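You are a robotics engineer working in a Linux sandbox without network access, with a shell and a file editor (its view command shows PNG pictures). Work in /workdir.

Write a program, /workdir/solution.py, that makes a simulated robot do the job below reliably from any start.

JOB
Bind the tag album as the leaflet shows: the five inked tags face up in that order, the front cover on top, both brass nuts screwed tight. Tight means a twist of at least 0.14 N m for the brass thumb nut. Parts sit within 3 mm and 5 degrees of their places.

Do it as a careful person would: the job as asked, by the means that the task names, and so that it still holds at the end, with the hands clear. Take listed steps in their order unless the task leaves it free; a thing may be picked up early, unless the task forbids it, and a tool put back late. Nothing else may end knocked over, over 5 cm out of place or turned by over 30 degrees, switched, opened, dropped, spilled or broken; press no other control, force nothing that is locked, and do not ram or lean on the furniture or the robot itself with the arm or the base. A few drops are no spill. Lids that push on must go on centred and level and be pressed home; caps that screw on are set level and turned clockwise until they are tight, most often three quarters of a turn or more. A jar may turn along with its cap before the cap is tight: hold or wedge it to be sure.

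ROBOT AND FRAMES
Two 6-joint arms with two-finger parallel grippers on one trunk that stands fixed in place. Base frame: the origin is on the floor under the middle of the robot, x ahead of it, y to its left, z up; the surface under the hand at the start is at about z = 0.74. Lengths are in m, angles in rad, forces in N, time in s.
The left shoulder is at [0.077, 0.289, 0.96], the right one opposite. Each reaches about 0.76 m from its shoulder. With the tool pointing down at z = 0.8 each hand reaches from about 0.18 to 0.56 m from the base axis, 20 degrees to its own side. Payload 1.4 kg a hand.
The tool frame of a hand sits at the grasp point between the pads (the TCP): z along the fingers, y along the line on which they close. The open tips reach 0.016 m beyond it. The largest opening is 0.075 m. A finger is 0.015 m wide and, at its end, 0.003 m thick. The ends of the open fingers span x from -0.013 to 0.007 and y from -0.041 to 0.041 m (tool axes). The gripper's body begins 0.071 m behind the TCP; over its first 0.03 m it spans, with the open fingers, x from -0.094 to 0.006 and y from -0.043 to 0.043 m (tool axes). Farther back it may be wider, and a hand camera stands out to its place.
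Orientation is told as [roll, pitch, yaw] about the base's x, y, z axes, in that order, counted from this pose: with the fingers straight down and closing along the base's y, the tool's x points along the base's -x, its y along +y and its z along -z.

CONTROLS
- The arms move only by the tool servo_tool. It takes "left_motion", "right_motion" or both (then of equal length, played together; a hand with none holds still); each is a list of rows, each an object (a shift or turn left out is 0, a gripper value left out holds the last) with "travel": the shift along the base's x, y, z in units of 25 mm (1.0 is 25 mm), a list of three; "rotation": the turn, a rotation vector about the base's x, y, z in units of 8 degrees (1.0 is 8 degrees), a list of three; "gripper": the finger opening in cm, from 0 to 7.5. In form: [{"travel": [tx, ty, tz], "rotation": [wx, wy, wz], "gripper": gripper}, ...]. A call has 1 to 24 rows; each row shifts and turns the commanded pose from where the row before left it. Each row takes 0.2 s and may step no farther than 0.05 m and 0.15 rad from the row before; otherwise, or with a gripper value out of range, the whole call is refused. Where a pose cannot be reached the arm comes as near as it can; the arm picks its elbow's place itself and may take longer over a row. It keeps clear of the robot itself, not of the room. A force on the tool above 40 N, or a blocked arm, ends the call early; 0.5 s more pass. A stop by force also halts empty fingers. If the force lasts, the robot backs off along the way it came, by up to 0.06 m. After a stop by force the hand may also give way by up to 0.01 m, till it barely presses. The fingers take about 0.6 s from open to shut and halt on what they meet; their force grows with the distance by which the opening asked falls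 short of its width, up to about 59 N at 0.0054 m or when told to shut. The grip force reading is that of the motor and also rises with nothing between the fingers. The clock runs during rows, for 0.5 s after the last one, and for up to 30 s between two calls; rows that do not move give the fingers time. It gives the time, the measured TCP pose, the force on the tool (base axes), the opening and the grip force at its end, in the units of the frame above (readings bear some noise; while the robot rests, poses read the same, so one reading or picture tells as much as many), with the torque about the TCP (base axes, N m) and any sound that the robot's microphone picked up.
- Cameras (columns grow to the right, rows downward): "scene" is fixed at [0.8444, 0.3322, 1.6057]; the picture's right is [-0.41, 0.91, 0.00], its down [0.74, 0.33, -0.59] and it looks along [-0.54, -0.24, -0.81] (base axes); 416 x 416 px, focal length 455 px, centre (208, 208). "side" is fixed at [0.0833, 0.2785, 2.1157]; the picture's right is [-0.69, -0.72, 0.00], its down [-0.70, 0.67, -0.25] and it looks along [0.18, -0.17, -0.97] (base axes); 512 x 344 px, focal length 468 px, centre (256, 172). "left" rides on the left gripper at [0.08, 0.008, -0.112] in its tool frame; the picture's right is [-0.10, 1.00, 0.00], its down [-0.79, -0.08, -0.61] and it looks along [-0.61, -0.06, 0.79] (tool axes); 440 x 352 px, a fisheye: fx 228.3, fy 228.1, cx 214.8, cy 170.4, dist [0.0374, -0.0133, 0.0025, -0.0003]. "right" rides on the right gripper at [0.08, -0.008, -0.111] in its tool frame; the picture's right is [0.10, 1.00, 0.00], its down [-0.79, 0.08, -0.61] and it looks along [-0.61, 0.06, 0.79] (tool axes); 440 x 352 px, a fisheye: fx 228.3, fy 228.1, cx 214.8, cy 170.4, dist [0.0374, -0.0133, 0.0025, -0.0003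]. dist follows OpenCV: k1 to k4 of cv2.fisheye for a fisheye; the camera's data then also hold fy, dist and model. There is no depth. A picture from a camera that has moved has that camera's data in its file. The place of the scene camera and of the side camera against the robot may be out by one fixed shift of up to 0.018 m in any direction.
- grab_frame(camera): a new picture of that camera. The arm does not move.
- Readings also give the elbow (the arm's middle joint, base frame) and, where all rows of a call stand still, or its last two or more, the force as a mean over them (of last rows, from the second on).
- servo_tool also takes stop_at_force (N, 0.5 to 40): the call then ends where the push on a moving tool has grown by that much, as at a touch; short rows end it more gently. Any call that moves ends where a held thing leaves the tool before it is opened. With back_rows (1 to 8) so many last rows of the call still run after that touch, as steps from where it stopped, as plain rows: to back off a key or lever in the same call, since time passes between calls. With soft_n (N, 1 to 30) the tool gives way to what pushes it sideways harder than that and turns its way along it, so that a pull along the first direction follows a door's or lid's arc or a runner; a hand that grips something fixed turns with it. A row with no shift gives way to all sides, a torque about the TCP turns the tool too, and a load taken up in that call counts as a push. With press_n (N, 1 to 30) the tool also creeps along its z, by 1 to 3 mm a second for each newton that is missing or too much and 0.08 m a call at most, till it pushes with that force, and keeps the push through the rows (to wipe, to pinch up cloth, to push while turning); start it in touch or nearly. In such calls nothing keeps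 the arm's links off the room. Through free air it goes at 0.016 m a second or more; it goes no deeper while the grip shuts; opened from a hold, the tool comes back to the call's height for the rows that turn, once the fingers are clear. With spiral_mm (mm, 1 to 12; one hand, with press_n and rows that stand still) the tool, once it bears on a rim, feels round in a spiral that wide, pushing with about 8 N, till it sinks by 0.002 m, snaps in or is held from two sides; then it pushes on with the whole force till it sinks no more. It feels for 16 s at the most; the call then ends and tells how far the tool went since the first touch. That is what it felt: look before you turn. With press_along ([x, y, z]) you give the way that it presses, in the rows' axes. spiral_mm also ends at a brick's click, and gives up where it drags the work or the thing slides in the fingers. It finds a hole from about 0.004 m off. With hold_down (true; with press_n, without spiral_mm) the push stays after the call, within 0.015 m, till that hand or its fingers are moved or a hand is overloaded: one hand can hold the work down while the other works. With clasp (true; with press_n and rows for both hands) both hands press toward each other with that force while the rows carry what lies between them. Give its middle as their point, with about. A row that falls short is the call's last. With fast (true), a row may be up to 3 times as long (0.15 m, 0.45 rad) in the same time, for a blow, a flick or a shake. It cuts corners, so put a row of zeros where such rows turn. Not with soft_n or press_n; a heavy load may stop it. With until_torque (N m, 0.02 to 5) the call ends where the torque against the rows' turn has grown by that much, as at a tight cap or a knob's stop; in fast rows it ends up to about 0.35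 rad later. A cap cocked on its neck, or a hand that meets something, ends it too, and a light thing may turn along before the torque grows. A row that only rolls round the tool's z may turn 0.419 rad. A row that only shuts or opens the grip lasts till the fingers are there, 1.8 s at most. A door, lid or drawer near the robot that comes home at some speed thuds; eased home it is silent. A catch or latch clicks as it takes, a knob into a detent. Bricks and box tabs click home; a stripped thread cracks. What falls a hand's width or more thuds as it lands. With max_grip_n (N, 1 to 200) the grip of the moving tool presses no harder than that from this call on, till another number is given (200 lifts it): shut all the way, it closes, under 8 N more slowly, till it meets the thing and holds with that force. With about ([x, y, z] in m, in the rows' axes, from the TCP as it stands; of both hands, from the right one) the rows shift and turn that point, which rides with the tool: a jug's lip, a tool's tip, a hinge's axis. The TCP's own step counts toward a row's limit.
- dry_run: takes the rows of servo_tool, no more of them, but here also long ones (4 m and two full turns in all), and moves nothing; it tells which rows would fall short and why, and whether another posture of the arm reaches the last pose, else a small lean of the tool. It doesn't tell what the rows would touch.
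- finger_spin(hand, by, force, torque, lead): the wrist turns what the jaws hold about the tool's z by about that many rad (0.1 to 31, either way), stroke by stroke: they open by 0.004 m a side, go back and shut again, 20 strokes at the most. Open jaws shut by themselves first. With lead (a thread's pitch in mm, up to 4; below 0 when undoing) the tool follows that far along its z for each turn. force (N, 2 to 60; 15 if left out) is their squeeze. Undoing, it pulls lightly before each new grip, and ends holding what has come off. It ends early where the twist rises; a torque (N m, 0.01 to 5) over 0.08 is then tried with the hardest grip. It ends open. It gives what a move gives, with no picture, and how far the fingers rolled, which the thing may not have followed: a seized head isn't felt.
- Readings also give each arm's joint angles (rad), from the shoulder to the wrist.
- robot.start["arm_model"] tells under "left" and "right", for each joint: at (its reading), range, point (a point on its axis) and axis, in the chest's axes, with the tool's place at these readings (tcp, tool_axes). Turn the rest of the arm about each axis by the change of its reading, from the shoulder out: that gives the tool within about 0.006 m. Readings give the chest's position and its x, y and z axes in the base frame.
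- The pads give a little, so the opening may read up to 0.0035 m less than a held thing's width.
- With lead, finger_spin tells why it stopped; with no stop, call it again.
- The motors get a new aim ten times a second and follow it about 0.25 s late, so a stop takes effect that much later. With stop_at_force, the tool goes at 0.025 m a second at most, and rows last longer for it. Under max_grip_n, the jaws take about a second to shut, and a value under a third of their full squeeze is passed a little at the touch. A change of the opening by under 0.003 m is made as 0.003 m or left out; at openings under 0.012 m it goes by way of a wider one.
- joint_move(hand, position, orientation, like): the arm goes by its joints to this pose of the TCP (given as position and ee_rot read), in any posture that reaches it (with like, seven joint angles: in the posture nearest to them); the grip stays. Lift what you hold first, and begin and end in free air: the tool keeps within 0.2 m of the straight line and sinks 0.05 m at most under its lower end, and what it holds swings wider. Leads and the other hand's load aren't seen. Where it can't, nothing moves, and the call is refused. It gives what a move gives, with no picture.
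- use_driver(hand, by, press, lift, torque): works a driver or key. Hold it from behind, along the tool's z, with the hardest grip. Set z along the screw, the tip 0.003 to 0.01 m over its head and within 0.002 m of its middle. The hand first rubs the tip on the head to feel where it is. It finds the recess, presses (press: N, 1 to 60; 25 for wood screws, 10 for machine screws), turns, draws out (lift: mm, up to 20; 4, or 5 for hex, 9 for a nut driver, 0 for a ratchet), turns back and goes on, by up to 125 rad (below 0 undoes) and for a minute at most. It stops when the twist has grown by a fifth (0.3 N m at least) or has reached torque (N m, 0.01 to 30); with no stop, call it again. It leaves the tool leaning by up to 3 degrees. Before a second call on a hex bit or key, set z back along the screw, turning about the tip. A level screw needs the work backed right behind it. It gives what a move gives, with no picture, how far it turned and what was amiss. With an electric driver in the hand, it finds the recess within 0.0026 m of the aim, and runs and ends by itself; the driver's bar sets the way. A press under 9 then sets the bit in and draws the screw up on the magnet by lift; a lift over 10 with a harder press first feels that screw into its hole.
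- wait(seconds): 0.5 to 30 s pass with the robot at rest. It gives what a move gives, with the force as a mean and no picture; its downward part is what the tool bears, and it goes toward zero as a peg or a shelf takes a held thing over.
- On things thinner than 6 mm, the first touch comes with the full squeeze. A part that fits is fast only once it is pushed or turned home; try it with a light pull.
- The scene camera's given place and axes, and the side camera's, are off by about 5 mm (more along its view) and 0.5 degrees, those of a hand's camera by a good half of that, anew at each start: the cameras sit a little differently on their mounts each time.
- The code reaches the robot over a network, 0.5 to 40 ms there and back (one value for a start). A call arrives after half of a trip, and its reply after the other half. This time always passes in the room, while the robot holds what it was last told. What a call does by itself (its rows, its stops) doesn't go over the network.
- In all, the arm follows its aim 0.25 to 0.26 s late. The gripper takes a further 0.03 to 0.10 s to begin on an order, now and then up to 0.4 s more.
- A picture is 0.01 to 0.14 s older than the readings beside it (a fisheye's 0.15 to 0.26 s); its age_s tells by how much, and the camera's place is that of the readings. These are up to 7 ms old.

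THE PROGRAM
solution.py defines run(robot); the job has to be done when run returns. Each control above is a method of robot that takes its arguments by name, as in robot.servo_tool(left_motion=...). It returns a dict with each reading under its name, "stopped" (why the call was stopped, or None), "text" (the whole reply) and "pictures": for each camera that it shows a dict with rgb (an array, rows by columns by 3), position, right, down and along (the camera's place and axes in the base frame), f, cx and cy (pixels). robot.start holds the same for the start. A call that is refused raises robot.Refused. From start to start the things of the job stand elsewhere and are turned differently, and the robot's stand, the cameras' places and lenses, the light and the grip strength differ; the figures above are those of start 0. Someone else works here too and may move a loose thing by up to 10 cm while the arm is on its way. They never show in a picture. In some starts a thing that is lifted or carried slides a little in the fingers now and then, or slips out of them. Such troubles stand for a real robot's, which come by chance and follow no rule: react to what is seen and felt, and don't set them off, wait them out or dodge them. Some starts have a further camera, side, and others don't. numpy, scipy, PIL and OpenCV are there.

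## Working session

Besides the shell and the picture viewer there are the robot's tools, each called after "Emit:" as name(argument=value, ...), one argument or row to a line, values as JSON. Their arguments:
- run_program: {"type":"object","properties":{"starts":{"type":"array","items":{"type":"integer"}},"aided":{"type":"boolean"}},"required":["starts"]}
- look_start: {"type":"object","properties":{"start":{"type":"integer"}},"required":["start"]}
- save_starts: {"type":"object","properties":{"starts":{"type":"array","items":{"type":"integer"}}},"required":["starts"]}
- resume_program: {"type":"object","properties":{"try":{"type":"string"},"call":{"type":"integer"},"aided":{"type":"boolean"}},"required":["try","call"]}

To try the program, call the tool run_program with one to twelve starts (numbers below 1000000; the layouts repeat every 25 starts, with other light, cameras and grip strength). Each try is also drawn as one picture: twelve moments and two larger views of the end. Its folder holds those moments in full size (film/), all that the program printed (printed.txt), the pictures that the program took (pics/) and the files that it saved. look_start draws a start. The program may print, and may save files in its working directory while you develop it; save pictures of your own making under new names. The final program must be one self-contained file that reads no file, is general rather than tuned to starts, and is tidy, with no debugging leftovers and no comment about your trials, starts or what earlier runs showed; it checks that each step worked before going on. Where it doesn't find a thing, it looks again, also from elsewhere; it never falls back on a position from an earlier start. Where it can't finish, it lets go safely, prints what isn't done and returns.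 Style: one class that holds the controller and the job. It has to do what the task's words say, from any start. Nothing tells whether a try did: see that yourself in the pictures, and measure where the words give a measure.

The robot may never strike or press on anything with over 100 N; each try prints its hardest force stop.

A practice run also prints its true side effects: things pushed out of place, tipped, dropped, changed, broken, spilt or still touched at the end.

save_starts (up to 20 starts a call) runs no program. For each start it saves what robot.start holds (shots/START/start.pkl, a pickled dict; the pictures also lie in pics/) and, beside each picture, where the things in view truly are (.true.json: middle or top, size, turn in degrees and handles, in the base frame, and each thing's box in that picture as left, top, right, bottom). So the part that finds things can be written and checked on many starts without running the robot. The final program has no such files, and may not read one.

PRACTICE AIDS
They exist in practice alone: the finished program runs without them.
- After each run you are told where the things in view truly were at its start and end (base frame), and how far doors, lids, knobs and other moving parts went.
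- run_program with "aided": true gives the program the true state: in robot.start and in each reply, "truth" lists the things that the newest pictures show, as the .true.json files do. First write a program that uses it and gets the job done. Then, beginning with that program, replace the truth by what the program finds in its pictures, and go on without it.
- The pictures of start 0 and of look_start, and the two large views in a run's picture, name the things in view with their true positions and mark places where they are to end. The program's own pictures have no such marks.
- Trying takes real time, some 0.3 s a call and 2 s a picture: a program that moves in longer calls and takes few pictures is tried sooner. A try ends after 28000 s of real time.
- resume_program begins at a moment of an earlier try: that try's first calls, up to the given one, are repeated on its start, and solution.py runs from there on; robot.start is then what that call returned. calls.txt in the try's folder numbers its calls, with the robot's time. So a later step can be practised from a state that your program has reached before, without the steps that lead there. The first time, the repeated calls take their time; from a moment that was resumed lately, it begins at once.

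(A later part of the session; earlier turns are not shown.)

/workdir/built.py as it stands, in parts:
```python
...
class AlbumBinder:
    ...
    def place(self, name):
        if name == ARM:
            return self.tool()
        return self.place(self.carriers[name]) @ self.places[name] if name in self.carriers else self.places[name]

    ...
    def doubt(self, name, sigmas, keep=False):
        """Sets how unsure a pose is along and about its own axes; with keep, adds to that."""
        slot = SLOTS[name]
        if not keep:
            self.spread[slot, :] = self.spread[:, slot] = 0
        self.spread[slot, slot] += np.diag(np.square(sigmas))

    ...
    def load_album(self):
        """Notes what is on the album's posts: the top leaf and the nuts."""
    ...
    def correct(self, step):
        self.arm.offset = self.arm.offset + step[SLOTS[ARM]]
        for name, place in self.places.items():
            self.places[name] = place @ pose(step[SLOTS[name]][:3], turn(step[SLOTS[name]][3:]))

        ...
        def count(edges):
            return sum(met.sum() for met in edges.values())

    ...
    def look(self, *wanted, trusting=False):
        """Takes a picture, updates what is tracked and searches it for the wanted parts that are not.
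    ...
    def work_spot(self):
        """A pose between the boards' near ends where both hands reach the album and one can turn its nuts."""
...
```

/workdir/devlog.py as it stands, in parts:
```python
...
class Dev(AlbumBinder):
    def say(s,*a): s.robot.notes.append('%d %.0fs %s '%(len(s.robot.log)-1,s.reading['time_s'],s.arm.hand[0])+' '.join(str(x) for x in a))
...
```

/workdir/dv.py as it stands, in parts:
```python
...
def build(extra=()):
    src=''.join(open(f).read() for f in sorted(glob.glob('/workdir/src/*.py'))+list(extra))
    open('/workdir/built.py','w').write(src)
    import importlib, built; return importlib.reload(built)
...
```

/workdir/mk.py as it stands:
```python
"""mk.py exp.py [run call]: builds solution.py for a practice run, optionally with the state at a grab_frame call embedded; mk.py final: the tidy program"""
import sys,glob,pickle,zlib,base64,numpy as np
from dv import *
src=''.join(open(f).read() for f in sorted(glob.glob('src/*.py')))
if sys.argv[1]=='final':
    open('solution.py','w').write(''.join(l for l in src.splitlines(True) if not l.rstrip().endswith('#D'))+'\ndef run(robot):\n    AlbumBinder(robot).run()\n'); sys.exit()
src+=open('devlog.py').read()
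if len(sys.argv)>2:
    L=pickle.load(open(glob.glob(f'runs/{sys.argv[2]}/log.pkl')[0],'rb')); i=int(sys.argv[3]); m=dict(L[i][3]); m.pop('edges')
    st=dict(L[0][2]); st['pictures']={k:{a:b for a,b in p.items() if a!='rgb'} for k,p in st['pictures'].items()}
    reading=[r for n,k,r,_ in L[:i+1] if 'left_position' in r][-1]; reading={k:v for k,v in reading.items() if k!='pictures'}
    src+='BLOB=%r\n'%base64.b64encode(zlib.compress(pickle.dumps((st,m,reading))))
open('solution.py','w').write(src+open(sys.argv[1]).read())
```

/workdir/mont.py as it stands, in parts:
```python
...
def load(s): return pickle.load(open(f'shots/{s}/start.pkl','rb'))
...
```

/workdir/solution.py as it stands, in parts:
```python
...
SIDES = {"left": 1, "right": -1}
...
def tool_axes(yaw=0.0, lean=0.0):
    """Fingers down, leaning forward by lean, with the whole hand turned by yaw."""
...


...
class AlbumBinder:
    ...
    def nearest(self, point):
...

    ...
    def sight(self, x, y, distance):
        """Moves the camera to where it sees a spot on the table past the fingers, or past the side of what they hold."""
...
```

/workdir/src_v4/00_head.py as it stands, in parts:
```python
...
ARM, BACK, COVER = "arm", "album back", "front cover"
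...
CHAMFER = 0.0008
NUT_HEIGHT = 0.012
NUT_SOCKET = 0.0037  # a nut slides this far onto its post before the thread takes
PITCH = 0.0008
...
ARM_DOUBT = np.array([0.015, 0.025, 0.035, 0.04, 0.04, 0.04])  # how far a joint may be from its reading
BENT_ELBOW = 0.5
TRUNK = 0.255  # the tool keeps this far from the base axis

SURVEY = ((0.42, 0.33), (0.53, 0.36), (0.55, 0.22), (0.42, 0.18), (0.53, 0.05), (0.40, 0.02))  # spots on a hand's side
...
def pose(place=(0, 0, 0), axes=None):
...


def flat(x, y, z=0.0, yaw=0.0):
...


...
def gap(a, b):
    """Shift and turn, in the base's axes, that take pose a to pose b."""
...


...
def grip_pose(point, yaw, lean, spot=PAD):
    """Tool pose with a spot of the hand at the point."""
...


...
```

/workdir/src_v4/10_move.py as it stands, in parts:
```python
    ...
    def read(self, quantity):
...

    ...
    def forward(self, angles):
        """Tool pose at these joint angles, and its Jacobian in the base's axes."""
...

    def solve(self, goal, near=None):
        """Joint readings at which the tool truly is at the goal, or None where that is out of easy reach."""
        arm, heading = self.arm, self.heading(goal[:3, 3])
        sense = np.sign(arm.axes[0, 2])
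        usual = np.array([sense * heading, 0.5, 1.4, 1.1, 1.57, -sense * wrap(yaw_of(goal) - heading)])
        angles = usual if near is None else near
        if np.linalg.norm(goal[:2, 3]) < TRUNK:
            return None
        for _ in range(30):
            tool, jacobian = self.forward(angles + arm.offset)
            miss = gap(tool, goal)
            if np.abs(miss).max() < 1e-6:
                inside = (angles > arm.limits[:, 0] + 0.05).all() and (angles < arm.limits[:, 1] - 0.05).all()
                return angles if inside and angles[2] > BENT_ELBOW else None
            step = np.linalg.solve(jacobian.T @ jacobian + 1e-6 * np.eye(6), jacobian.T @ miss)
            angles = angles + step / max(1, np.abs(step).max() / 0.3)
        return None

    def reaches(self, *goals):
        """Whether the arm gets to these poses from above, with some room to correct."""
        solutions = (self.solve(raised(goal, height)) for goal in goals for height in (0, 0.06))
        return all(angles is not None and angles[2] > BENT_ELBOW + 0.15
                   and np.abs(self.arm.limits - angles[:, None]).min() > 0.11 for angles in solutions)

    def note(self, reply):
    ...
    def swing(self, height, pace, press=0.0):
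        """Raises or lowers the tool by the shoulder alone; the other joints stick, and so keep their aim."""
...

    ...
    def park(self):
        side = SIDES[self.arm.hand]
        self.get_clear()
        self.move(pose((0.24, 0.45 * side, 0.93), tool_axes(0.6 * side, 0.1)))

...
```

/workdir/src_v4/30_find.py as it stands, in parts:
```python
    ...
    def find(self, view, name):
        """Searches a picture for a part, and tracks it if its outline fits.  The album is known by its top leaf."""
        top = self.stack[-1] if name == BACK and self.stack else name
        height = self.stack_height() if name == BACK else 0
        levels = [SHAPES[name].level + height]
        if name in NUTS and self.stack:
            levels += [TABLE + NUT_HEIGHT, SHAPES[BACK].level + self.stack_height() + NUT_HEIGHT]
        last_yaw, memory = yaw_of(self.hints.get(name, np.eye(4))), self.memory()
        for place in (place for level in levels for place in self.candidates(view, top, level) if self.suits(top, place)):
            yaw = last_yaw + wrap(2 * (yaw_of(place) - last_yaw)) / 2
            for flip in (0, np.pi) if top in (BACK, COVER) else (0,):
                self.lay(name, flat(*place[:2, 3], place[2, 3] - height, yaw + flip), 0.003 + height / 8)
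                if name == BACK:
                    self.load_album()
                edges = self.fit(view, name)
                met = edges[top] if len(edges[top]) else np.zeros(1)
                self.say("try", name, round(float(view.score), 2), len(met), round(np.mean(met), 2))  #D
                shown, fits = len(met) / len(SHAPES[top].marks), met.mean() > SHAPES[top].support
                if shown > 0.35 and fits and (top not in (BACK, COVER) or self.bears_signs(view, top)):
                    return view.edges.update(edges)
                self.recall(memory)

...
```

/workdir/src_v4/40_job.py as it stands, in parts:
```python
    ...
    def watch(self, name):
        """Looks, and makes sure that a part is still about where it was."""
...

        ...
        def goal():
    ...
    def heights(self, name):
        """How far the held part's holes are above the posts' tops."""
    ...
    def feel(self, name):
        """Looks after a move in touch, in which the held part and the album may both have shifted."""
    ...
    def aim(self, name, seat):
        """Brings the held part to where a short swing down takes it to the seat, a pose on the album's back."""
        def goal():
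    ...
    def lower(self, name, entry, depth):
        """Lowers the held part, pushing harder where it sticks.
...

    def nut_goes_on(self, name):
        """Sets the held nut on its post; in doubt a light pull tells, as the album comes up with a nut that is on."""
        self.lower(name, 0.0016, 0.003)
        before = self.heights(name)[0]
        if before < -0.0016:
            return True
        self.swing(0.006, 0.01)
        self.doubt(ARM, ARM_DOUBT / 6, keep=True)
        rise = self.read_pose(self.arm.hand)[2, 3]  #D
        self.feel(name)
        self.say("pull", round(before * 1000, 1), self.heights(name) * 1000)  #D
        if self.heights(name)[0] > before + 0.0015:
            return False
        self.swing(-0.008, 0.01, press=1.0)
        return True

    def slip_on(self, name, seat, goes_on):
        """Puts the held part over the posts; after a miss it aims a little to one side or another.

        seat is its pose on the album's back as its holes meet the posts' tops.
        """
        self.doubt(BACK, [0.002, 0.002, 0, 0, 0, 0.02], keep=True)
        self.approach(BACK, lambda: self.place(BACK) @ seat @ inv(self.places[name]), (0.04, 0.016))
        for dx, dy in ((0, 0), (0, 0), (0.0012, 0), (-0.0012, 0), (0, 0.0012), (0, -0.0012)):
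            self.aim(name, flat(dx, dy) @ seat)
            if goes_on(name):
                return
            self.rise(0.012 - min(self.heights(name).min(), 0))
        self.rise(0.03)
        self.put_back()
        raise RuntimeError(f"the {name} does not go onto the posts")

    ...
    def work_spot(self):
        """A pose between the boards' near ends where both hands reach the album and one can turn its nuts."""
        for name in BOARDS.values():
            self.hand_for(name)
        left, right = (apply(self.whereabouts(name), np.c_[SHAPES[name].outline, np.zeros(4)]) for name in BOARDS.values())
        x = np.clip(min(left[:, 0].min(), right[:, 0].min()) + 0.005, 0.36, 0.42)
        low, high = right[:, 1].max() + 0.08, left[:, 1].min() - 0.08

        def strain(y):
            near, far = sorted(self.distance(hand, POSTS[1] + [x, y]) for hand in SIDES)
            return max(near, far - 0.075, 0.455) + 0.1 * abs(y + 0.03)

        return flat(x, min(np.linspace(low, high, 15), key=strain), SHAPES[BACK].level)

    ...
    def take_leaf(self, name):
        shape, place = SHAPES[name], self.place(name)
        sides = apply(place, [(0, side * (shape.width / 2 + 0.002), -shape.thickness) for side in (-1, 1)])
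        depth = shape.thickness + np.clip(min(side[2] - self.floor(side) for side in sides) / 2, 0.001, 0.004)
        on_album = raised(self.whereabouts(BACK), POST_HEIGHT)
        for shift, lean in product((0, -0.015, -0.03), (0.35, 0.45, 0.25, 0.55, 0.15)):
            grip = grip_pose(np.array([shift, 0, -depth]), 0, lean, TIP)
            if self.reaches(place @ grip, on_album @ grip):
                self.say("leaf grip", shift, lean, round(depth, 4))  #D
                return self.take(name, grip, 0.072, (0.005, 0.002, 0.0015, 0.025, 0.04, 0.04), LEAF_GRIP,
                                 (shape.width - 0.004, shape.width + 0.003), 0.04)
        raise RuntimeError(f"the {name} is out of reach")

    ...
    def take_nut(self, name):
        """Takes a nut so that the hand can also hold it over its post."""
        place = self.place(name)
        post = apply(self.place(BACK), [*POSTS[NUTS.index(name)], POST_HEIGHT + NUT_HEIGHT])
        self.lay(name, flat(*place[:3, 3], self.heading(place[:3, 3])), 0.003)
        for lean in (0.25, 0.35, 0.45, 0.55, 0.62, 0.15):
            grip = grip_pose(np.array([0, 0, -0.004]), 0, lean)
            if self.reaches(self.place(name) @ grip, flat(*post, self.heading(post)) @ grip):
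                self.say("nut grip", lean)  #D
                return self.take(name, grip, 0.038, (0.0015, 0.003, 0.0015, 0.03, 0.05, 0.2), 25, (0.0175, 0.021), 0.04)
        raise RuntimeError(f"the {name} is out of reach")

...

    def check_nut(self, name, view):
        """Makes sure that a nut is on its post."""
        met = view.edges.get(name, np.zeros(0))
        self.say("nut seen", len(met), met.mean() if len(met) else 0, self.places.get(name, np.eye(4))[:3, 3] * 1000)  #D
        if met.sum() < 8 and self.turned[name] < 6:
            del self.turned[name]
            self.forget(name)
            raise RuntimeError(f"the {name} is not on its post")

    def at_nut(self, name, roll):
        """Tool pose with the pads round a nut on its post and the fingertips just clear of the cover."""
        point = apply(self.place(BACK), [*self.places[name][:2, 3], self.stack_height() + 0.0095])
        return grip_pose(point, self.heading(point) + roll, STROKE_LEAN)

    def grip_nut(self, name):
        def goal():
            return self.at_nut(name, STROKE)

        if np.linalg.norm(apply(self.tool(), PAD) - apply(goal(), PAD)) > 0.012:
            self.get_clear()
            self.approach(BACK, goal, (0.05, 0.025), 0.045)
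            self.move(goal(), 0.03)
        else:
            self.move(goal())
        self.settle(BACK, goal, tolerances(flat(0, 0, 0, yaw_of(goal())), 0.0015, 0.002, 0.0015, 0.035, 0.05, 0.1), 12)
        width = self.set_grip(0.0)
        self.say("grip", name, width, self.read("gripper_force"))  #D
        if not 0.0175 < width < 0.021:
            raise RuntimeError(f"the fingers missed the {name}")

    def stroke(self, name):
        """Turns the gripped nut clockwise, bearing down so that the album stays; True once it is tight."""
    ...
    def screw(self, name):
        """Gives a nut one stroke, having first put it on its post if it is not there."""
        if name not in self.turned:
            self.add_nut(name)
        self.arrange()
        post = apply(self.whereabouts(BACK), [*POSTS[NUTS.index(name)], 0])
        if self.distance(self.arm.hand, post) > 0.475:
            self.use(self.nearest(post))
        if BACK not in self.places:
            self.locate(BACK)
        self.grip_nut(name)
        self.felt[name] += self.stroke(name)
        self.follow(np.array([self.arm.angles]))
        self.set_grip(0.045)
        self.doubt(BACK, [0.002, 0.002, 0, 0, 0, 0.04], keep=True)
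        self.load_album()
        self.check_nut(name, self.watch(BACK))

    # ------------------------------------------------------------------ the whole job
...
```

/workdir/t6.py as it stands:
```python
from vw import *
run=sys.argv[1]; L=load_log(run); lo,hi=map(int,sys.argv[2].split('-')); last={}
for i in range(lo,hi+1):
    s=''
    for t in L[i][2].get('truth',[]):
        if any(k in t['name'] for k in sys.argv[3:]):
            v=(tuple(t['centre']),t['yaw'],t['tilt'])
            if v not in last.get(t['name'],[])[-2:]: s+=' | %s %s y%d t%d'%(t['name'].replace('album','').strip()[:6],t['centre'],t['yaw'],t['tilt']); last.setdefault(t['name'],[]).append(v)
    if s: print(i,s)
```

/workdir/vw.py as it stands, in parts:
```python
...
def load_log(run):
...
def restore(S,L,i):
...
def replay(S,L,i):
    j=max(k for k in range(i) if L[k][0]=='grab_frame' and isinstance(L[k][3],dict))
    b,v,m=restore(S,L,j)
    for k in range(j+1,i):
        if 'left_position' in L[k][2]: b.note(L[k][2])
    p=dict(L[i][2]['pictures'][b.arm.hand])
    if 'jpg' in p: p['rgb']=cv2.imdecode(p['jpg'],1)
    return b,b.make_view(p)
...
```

View /workdir/v/a.png

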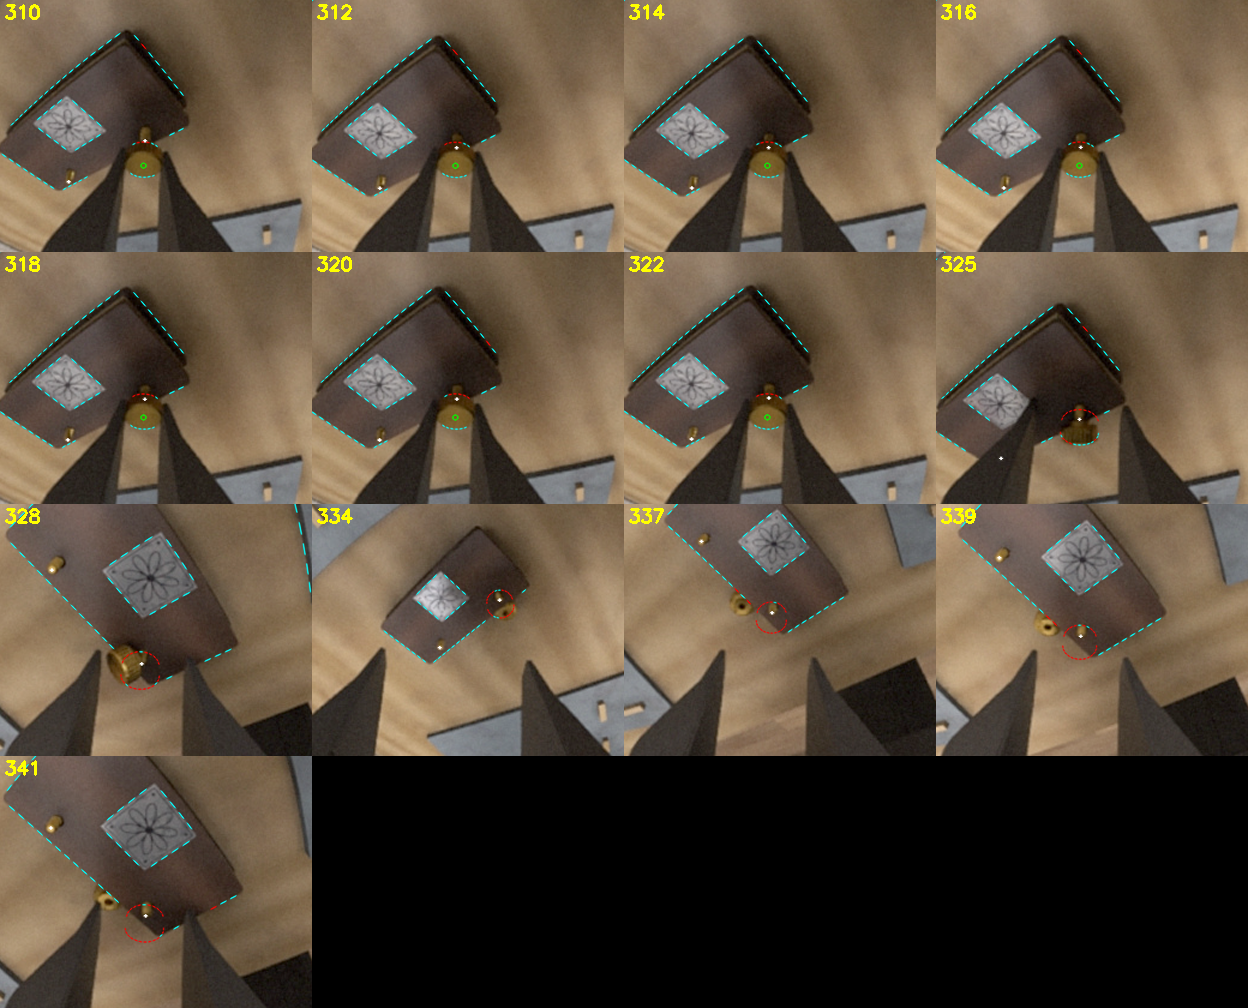

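```bash
cd /workdir && grep -h "nut seen" runs/02[456]*/notes.txt | awk '{printf "%d/%d\n",$6*$7+.5,$6}' | sort -n | uniq -c | tr '\n' ';'; echo; grep -h "nut seen" runs/02[456]*/notes.txt | awk '$6*$7<10.5' | head -20; grep "MISHAP" runs/026*/notes.txt | grep -v "start52\|start48"
```

```text
      1 4/24;      1 5/24;      1 6/24;      5 7/24;      6 8/24;      8 9/24;     17 10/24;     31 11/24;     43 12/24;     38 13/24;     41 14/24;     20 15/24;     26 16/24;     19 17/24;     22 18/24;     10 19/24;     13 20/24;     15 21/24;     10 22/24;      9 23/24;      4 24/24;
400 522s r nut seen 24 0.4166666666666667 [-33.9  18.   32.4]
486 697s r nut seen 24 0.4166666666666667 [-34.1  17.7  29.6]
421 613s r nut seen 24 0.4166666666666667 [-34.3  17.7  30.8]
432 638s r nut seen 24 0.375 [-33.6  18.5  30.7]
445 666s r nut seen 24 0.2916666666666667 [-33.9  18.   30.9]
456 691s r nut seen 24 0.2916666666666667 [-33.8  18.   30.8]
387 490s l nut seen 24 0.2916666666666667 [-34.3  18.2  34.1]
400 516s l nut seen 24 0.375 [-34.1  17.9  32.6]
441 599s l nut seen 24 0.375 [-34.1  18.   31.1]
491 706s l nut seen 24 0.4166666666666667 [-34.2  18.   29.3]
594 840s l nut seen 24 0.4166666666666667 [-34.   17.8  28.2]
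645 902s l nut seen 24 0.2916666666666667 [-34.3  18.1  27.5]
811 1218s l nut seen 24 0.4166666666666667 [30.2 17.9 29. ]
418 543s r nut seen 24 0.4166666666666667 [-34.   17.9  32.3]
470 654s r nut seen 24 0.25 [-33.7  18.1  31.7]
631 923s r nut seen 24 0.3333333333333333 [30.  18.2 32.7]
679 1030s r nut seen 24 0.4166666666666667 [30.  18.2 29.9]
745 1155s r nut seen 24 0.375 [30.  18.2 28.4]
325 405s r nut seen 24 0.3333333333333333 [-34.1  18.3  34.4]
467 640s r nut seen 24 0.4166666666666667 [-34.   17.9  31.3]
runs/026_start45/notes.txt:40 79s l MISHAP the left arm stopped early (stopped in row 5 (left hand): the held thing left the tool; the commanded pose is now the measured one)
runs/026_start45/notes.txt:279 364s r MISHAP the right arm stopped early (stopped in row 7 (right hand): the held thing left the tool; the commanded pose is now the measured one)
runs/026_start46/notes.txt:251 332s r MISHAP the right arm stopped early (stopped in row 7 (right hand): the held thing left the tool; the commanded pose is now the measured one)
runs/026_start46/notes.txt:449 678s r MISHAP the right arm stopped early (out of reach)
runs/026_start46/notes.txt:461 700s r MISHAP the right arm stopped early (out of reach)
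runs/026_start46/notes.txt:649 941s r MISHAP the second nut is not where it was
runs/026_start56/notes.txt:349 448s r MISHAP the album back is not where it was
```

```bash
cd /workdir && export OMP_NUM_THREADS=1 && python - <<'E'
from vw import *
S=build()
L=load_log('026_start46')
last=None
for i,e in enumerate(L):
    if e[0]=='grab_frame' and isinstance(e[3],dict) and i>200:
        t=[t for t in e[2]['truth'] if t['name']=='album back']
        if t:
            c=(t[0]['centre'][:2],t[0]['yaw']+90)
            if last is None or np.abs(np.subtract(c[0],last[0])).max()>.004 or abs(c[1]-last[1])>3: print(i,c,e[3]['hand']); last=c
b,v,m=restore(S,L,448) if L[448][0]=='grab_frame' else restore(S,L,max(k for k in range(448) if L[k][0]=='grab_frame'))
print(b.work_spot()[:3,3],b.place(S.BACK)[:3,3])
E
grep -v "settle\| try \|signs" runs/026_start46/notes.txt | sed -n '/^43[0-9] /,/^48[0-9] /p' | head -40;  grep -v "settle" runs/026_start46/notes.txt | sed -n '/^64[0-9] /,/^66[0-9] /p' | head -20; python t6.py 026_start46 640-656 nut
```

```text
202 ([0.341, 0.04], 0.0) right
327 ([0.338, 0.035], 0.0) right
353 ([0.336, 0.031], -1.0) right
381 ([0.333, 0.026], -1.0) right
403 ([0.331, 0.021], -1.0) right
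433 ([0.328, 0.016], 0.0) right
455 ([0.322, -0.003], 14.0) right
480 ([0.349, 0.037], 2.0) right
482 ([0.347, 0.031], 2.0) right
544 ([0.344, 0.023], -7.0) right
546 ([0.336, 0.014], -18.0) right
556 ([0.329, 0.008], -27.0) right
582 ([0.346, 0.03], 3.0) right
601 ([0.342, 0.021], -7.0) right
603 ([0.334, 0.012], -18.0) right
615 ([0.329, 0.009], -24.0) right
617 ([0.325, 0.005], -29.0) right
637 ([0.345, 0.028], 3.0) right
[0.36 0.02 0.75] [ 0.34 -0.    0.75]
430 639s r refit album back 51 50 75
431 640s r grip first nut 0.0182 55.4
433 645s r refit album back 61 60 66
433 645s r turn 27.22 0.079 0.08 along -0.01 [2.7, 3.9, 9.0] 0.0182
435 651s r refit album back 47 48 51
435 651s r turn 28.82 0.102 0.08 along -0.0 [2.1, 4.2, 9.4] 0.0182
438 654s r nut seen 24 0.6666666666666666 [-34.2  17.8  28.8]
438 654s r == screw first nut
441 664s r refit album back 57 56 75
443 666s r refit album back 55 55 76
445 668s r refit album back 57 57 75
446 669s r grip first nut 0.0182 55.0
448 674s r refit album back 60 62 67
448 674s r turn 30.41 0.11 0.08 along 0.01 [2.4, 3.3, 8.8] 0.0182
449 ! servo_tool None ["right hand out of reach, approached as far as the arm can: row 15 (row 15: the arm would meet the robot's body; short by 0.001 m and 0.052 rad)"]
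449 678s r MISHAP the right arm stopped early (out of reach)
461 ! servo_tool None ["right hand out of reach, approached as far as the arm can: row 4 (row 4: the arm would meet the robot's body; short by 0.003 m and 0.0 rad)"]
461 700s r MISHAP the right arm stopped early (out of reach)
466 709s r shift 1 0.15 -2.220446049250313e-16 [-0.  0.]
470 714s r refit album back 62 59 69
472 716s r refit album back 55 54 69
474 718s r refit album back 57 56 69
475 720s r grip album back 0.0186 55.3
476 720s r refit album back 56 56 61
478 722s r refit album back 54 54 61
480 724s r refit album back 55 54 61
641 929s r refit album back 65 65 70
643 931s r refit album back 69 69 79
647 938s r try second nut 0.84 24 1.0
647 938s r nut grip 0.25
649 941s r refit right board 1 2 32
649 941s r lost right board 1 33
649 941s r refit second nut 4 4 24
649 941s r lost second nut 4 24
649 941s r MISHAP the second nut is not where it was
652 946s r try album back 0.47 34 1.0
652 946s r signs 22
654 950s r try right board 0.39 41 1.0
654 950s r try second nut 0.79 24 1.0
654 950s r nut grip 0.25
667 966s r grip second nut 0.019 21.1
640  | brass  [0.53, -0.105, 0.754] y88 t0 | brass  [0.312, 0.048, 0.769] y116 t0
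```

```bash
cd /workdir && python - <<'E'
import re
def sub(f,a,b):
    s=open(f).read(); assert s.count(a)==1,(f,a,s.count(a)); open(f,'w').write(s.replace(a,b))
H,M,F,J='src/00_head.py','src/10_move.py','src/30_find.py','src/40_job.py'
sub(H,"NUT_HEIGHT = 0.012\n","NUT_HEIGHT = 0.011  # from its foot to the upper rim of its head\n")
sub(H,"TRUNK = 0.255  # the tool keeps this far from the base axis\n",
"FRONT = 0.26  # the tool keeps ahead of this x\nLEDGE = (0.153, 0.842, 0.042)  # x and z of the front edge of the robot's stand, and the room the camera needs from it\n")
sub(M,"""        if np.linalg.norm(goal[:2, 3]) < TRUNK:
            return None
""","")
sub(M,"""                inside = (angles > arm.limits[:, 0] + 0.05).all() and (angles < arm.limits[:, 1] - 0.05).all()
                return angles if inside and angles[2] > BENT_ELBOW else None
""","""                return angles if self.leeway(angles) > 0 else None
""")
sub(M,"""    def solve(self, goal, near=None):
""","""    def leeway(self, angles):
        \"\"\"How far these readings are from a joint's end, a straight elbow and the robot's body; 1 leaves room to correct.\"\"\"
        tool, limits = self.forward(angles)[0], self.arm.limits
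        camera = (tool @ self.arm.mount)[[0, 2], 3]
        body = min(tool[0, 3] - FRONT, np.linalg.norm(np.maximum(camera - LEDGE[:2], 0)) - LEDGE[2])
        joints = min((angles - limits[:, 0]).min(), (limits[:, 1] - angles).min())
        return min((joints - 0.05) / 0.06, (angles[2] - BENT_ELBOW) / 0.15, body / 0.008)

    def solve(self, goal, near=None):
""")
sub(M,"""        return all(angles is not None and angles[2] > BENT_ELBOW + 0.15
                   and np.abs(self.arm.limits - angles[:, None]).min() > 0.11 for angles in solutions)
""","""        return all(angles is not None and self.leeway(angles) > 1 for angles in solutions)
""")
sub(M,"pose((0.24, 0.45 * side, 0.93)","pose((0.3, 0.48 * side, 0.93)")
sub(J,"+ 0.005, 0.36, 0.42)","+ 0.005, 0.38, 0.42)")
sub(J,"product((0, -0.015, -0.03), (0.35, 0.45, 0.25, 0.55, 0.15))","product((0, -0.015, 0.015, -0.03, 0.03, 0.038), (0.35, 0.45, 0.25, 0.55, 0.15, 0.05))")
s=open(J).read()
a=s.index("    def nut_goes_on"); b=s.index("    def slip_on")
s=s[:a]+'''    def album_follows(self, name):
        """Pulls lightly on the held nut; the album comes up with a nut that is on its post."""
        low, before = self.arm.angles, self.heights(name)[0]
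        for _ in range(4):
            missing = 0.0065 - gap(self.tool(low), self.tool())[2]
            if missing > 0.0012:
                self.swing(missing, 0.01)
        self.doubt(ARM, ARM_DOUBT / 6, keep=True)
        self.feel(name)
        self.say("pull", round(before * 1000, 1), self.heights(name) * 1000)  #D
        return self.heights(name)[0] < before + 0.0015

    def nut_goes_on(self, name):
        self.lower(name, 0.0016, 0.003)
        height = self.heights(name)[0]
        if height > CHAMFER:  # it stands on the post's top, which tells how far it truly is from the camera
            ray = self.places[name][:3, 3] - self.arm.mount[:3, 3]
            self.places[name] = pose(ray * (CHAMFER - height) / (self.tool()[2, :3] @ ray)) @ self.places[name]
            return False
        if height > -0.0018:
            if not self.album_follows(name):
                return False
            self.swing(-0.008, 0.01, press=1.0)
        return True

'''+s[b:]
a=s.index("    def check_nut"); b=s.index("    def at_nut")
s=s[:a]+s[b:]
open(J,'w').write(s)
sub(J,"""        self.load_album()
        self.check_nut(name, self.look())
""","""        self.load_album()
        self.say("nut seen", self.look().edges[name].mean(), self.places[name][:3, 3] * 1000)  #D
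""")
sub(J,"        self.check_nut(name, self.watch(BACK))\n","        self.watch(BACK)\n")
sub(J,"""        if not 0.0175 < width < 0.021:
            raise RuntimeError(f"the fingers missed the {name}")

    def stroke""","""        if width < 0.0175 and self.turned[name] < 2 * np.pi:
            del self.turned[name]
            raise RuntimeError(f"the {name} is not on its post")
        if not 0.0175 < width < 0.021:
            raise RuntimeError(f"the fingers missed the {name}")

    def stroke""")
sub(J,"grip_pose(np.array([0, 0, -0.004]), 0, lean)","grip_pose(np.array([0, 0, -0.0035]), 0, lean)")
sub(J,"""        for dx, dy in ((0, 0), (0, 0), (0.0012, 0), (-0.0012, 0), (0, 0.0012), (0, -0.0012)):
            self.aim(name, flat(dx, dy) @ seat)""","""        for dx, dy in ((0, 0), (0, 0), (-0.0012, 0), (0.0012, 0), (0, 0.0012), (0, -0.0012)):
            self.aim(name, seat @ flat(dx, dy))""")
E
grep -n "NUT_HEIGHT" src/*.py | cut -c1-170
```

```text
src/00_head.py:32:NUT_HEIGHT = 0.011  # from its foot to the upper rim of its head
src/00_head.py:180:        shapes[name] = shape(rim, 0.0074, 0.008 + NUT_HEIGHT, "brass", [(0.2, 0.35, -0.65)], rim_marks,
src/20_see.py:50:            self.put(name, flat(*POSTS[NUTS.index(name)], foot + NUT_HEIGHT), [0.0004, 0.0004, 0.001, 0, 0, 0], BACK)
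src/20_see.py:142:        depth = NUT_HEIGHT if name in NUTS else shape.thickness
src/30_find.py:61:            return (abs(self.floor(place[:3, 3]) + NUT_HEIGHT - place[2, 3]) < 0.001
src/30_find.py:71:            levels += [TABLE + NUT_HEIGHT, SHAPES[BACK].level + self.stack_height() + NUT_HEIGHT]
src/40_job.py:78:        return np.c_[POSTS, [-SHAPES[name].thickness] * 2] if name in LEAVES else np.array([[0, 0, -NUT_HEIGHT]])
src/40_job.py:318:        post = apply(self.place(BACK), [*POSTS[NUTS.index(name)], POST_HEIGHT + NUT_HEIGHT])
src/40_job.py:329:        top = [*POSTS[NUTS.index(name)], POST_HEIGHT - CHAMFER + NUT_HEIGHT]
```

```bash
cd /workdir && python - <<'E'
def sub(f,a,b):
    s=open(f).read(); assert s.count(a)==1,(f,a,s.count(a)); open(f,'w').write(s.replace(a,b))
sub('src/40_job.py',"""            self.places[name] = pose(ray * (CHAMFER - height) / (self.tool()[2, :3] @ ray)) @ self.places[name]
""","""            drop = min(height - CHAMFER, 0.0015)
            self.places[name] = pose(-drop * ray / (self.tool()[2, :3] @ ray)) @ self.places[name]
""")
E
sed -i 's/self.tool()\[2, :3\] @ ray/self.tool()[2, :3] @ ray/' src/40_job.py; python mk.py full.py && python -c "import ast;ast.parse(open('solution.py').read())" && export OMP_NUM_THREADS=1 && python - <<'E'
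from vw import *
S=build(); Ls=pickle.load(open('layouts.pkl','rb'))
L=load_log('026_start48')
import collections
for hand in('left','right'):
    b=S.AlbumBinder(types.SimpleNamespace(start=L[0][2])); b.arm=b.arms[hand]; b.move=lambda g,**k:setattr(b,'g',g); b.get_clear=lambda:None
    print(hand,[b.sight(x+s,y*S.SIDES[hand],.3) for s in(0,-.06) for x,y in S.SURVEY], b.leeway(b.solve(S.pose((0.3,0.48*S.SIDES[hand],0.93),S.tool_axes(.6*S.SIDES[hand],.1)))))
cnt=collections.Counter()
for k,v in Ls.items():
  for dx in (-.015,0,.015):
    b=S.AlbumBinder(types.SimpleNamespace(start=L[0][2])); b.hints={n:S.flat(dx,0)@p for n,p in v.items()}; b.take=lambda *a:None
    b.hints[S.BACK]=b.work_spot()
    for n in S.LEAVES:
        b.places[n]=b.hints[n]; b.arm=b.arms[b.nearest(b.hints[n][:3,3])]; out=[]
        b.say=lambda *a:out.append(a[1:3])
        try: b.take_leaf(n); cnt[out[0]]+=1
        except RuntimeError as e: print(k,dx,e)
        if out and out[0][0]>0: print(k,dx,n,out)
print(cnt)
E
```

```text
left [True, True, True, True, True, True, True, True, True, True, True, True] 4.99999999056943
right [True, True, True, True, True, True, True, True, True, True, True, True] 4.999999990445661
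16 -0.015 yellow tag [(0.03, 0.05)]
16 0 yellow tag [(0.015, 0.05)]
Counter({(0, 0.35): 414, (0, 0.25): 15, (0, 0.15): 9, (0, 0.45): 5, (0, 0.05): 3, (0, 0.55): 1, (-0.015, 0.55): 1, (0.03, 0.05): 1, (0.015, 0.05): 1})
```

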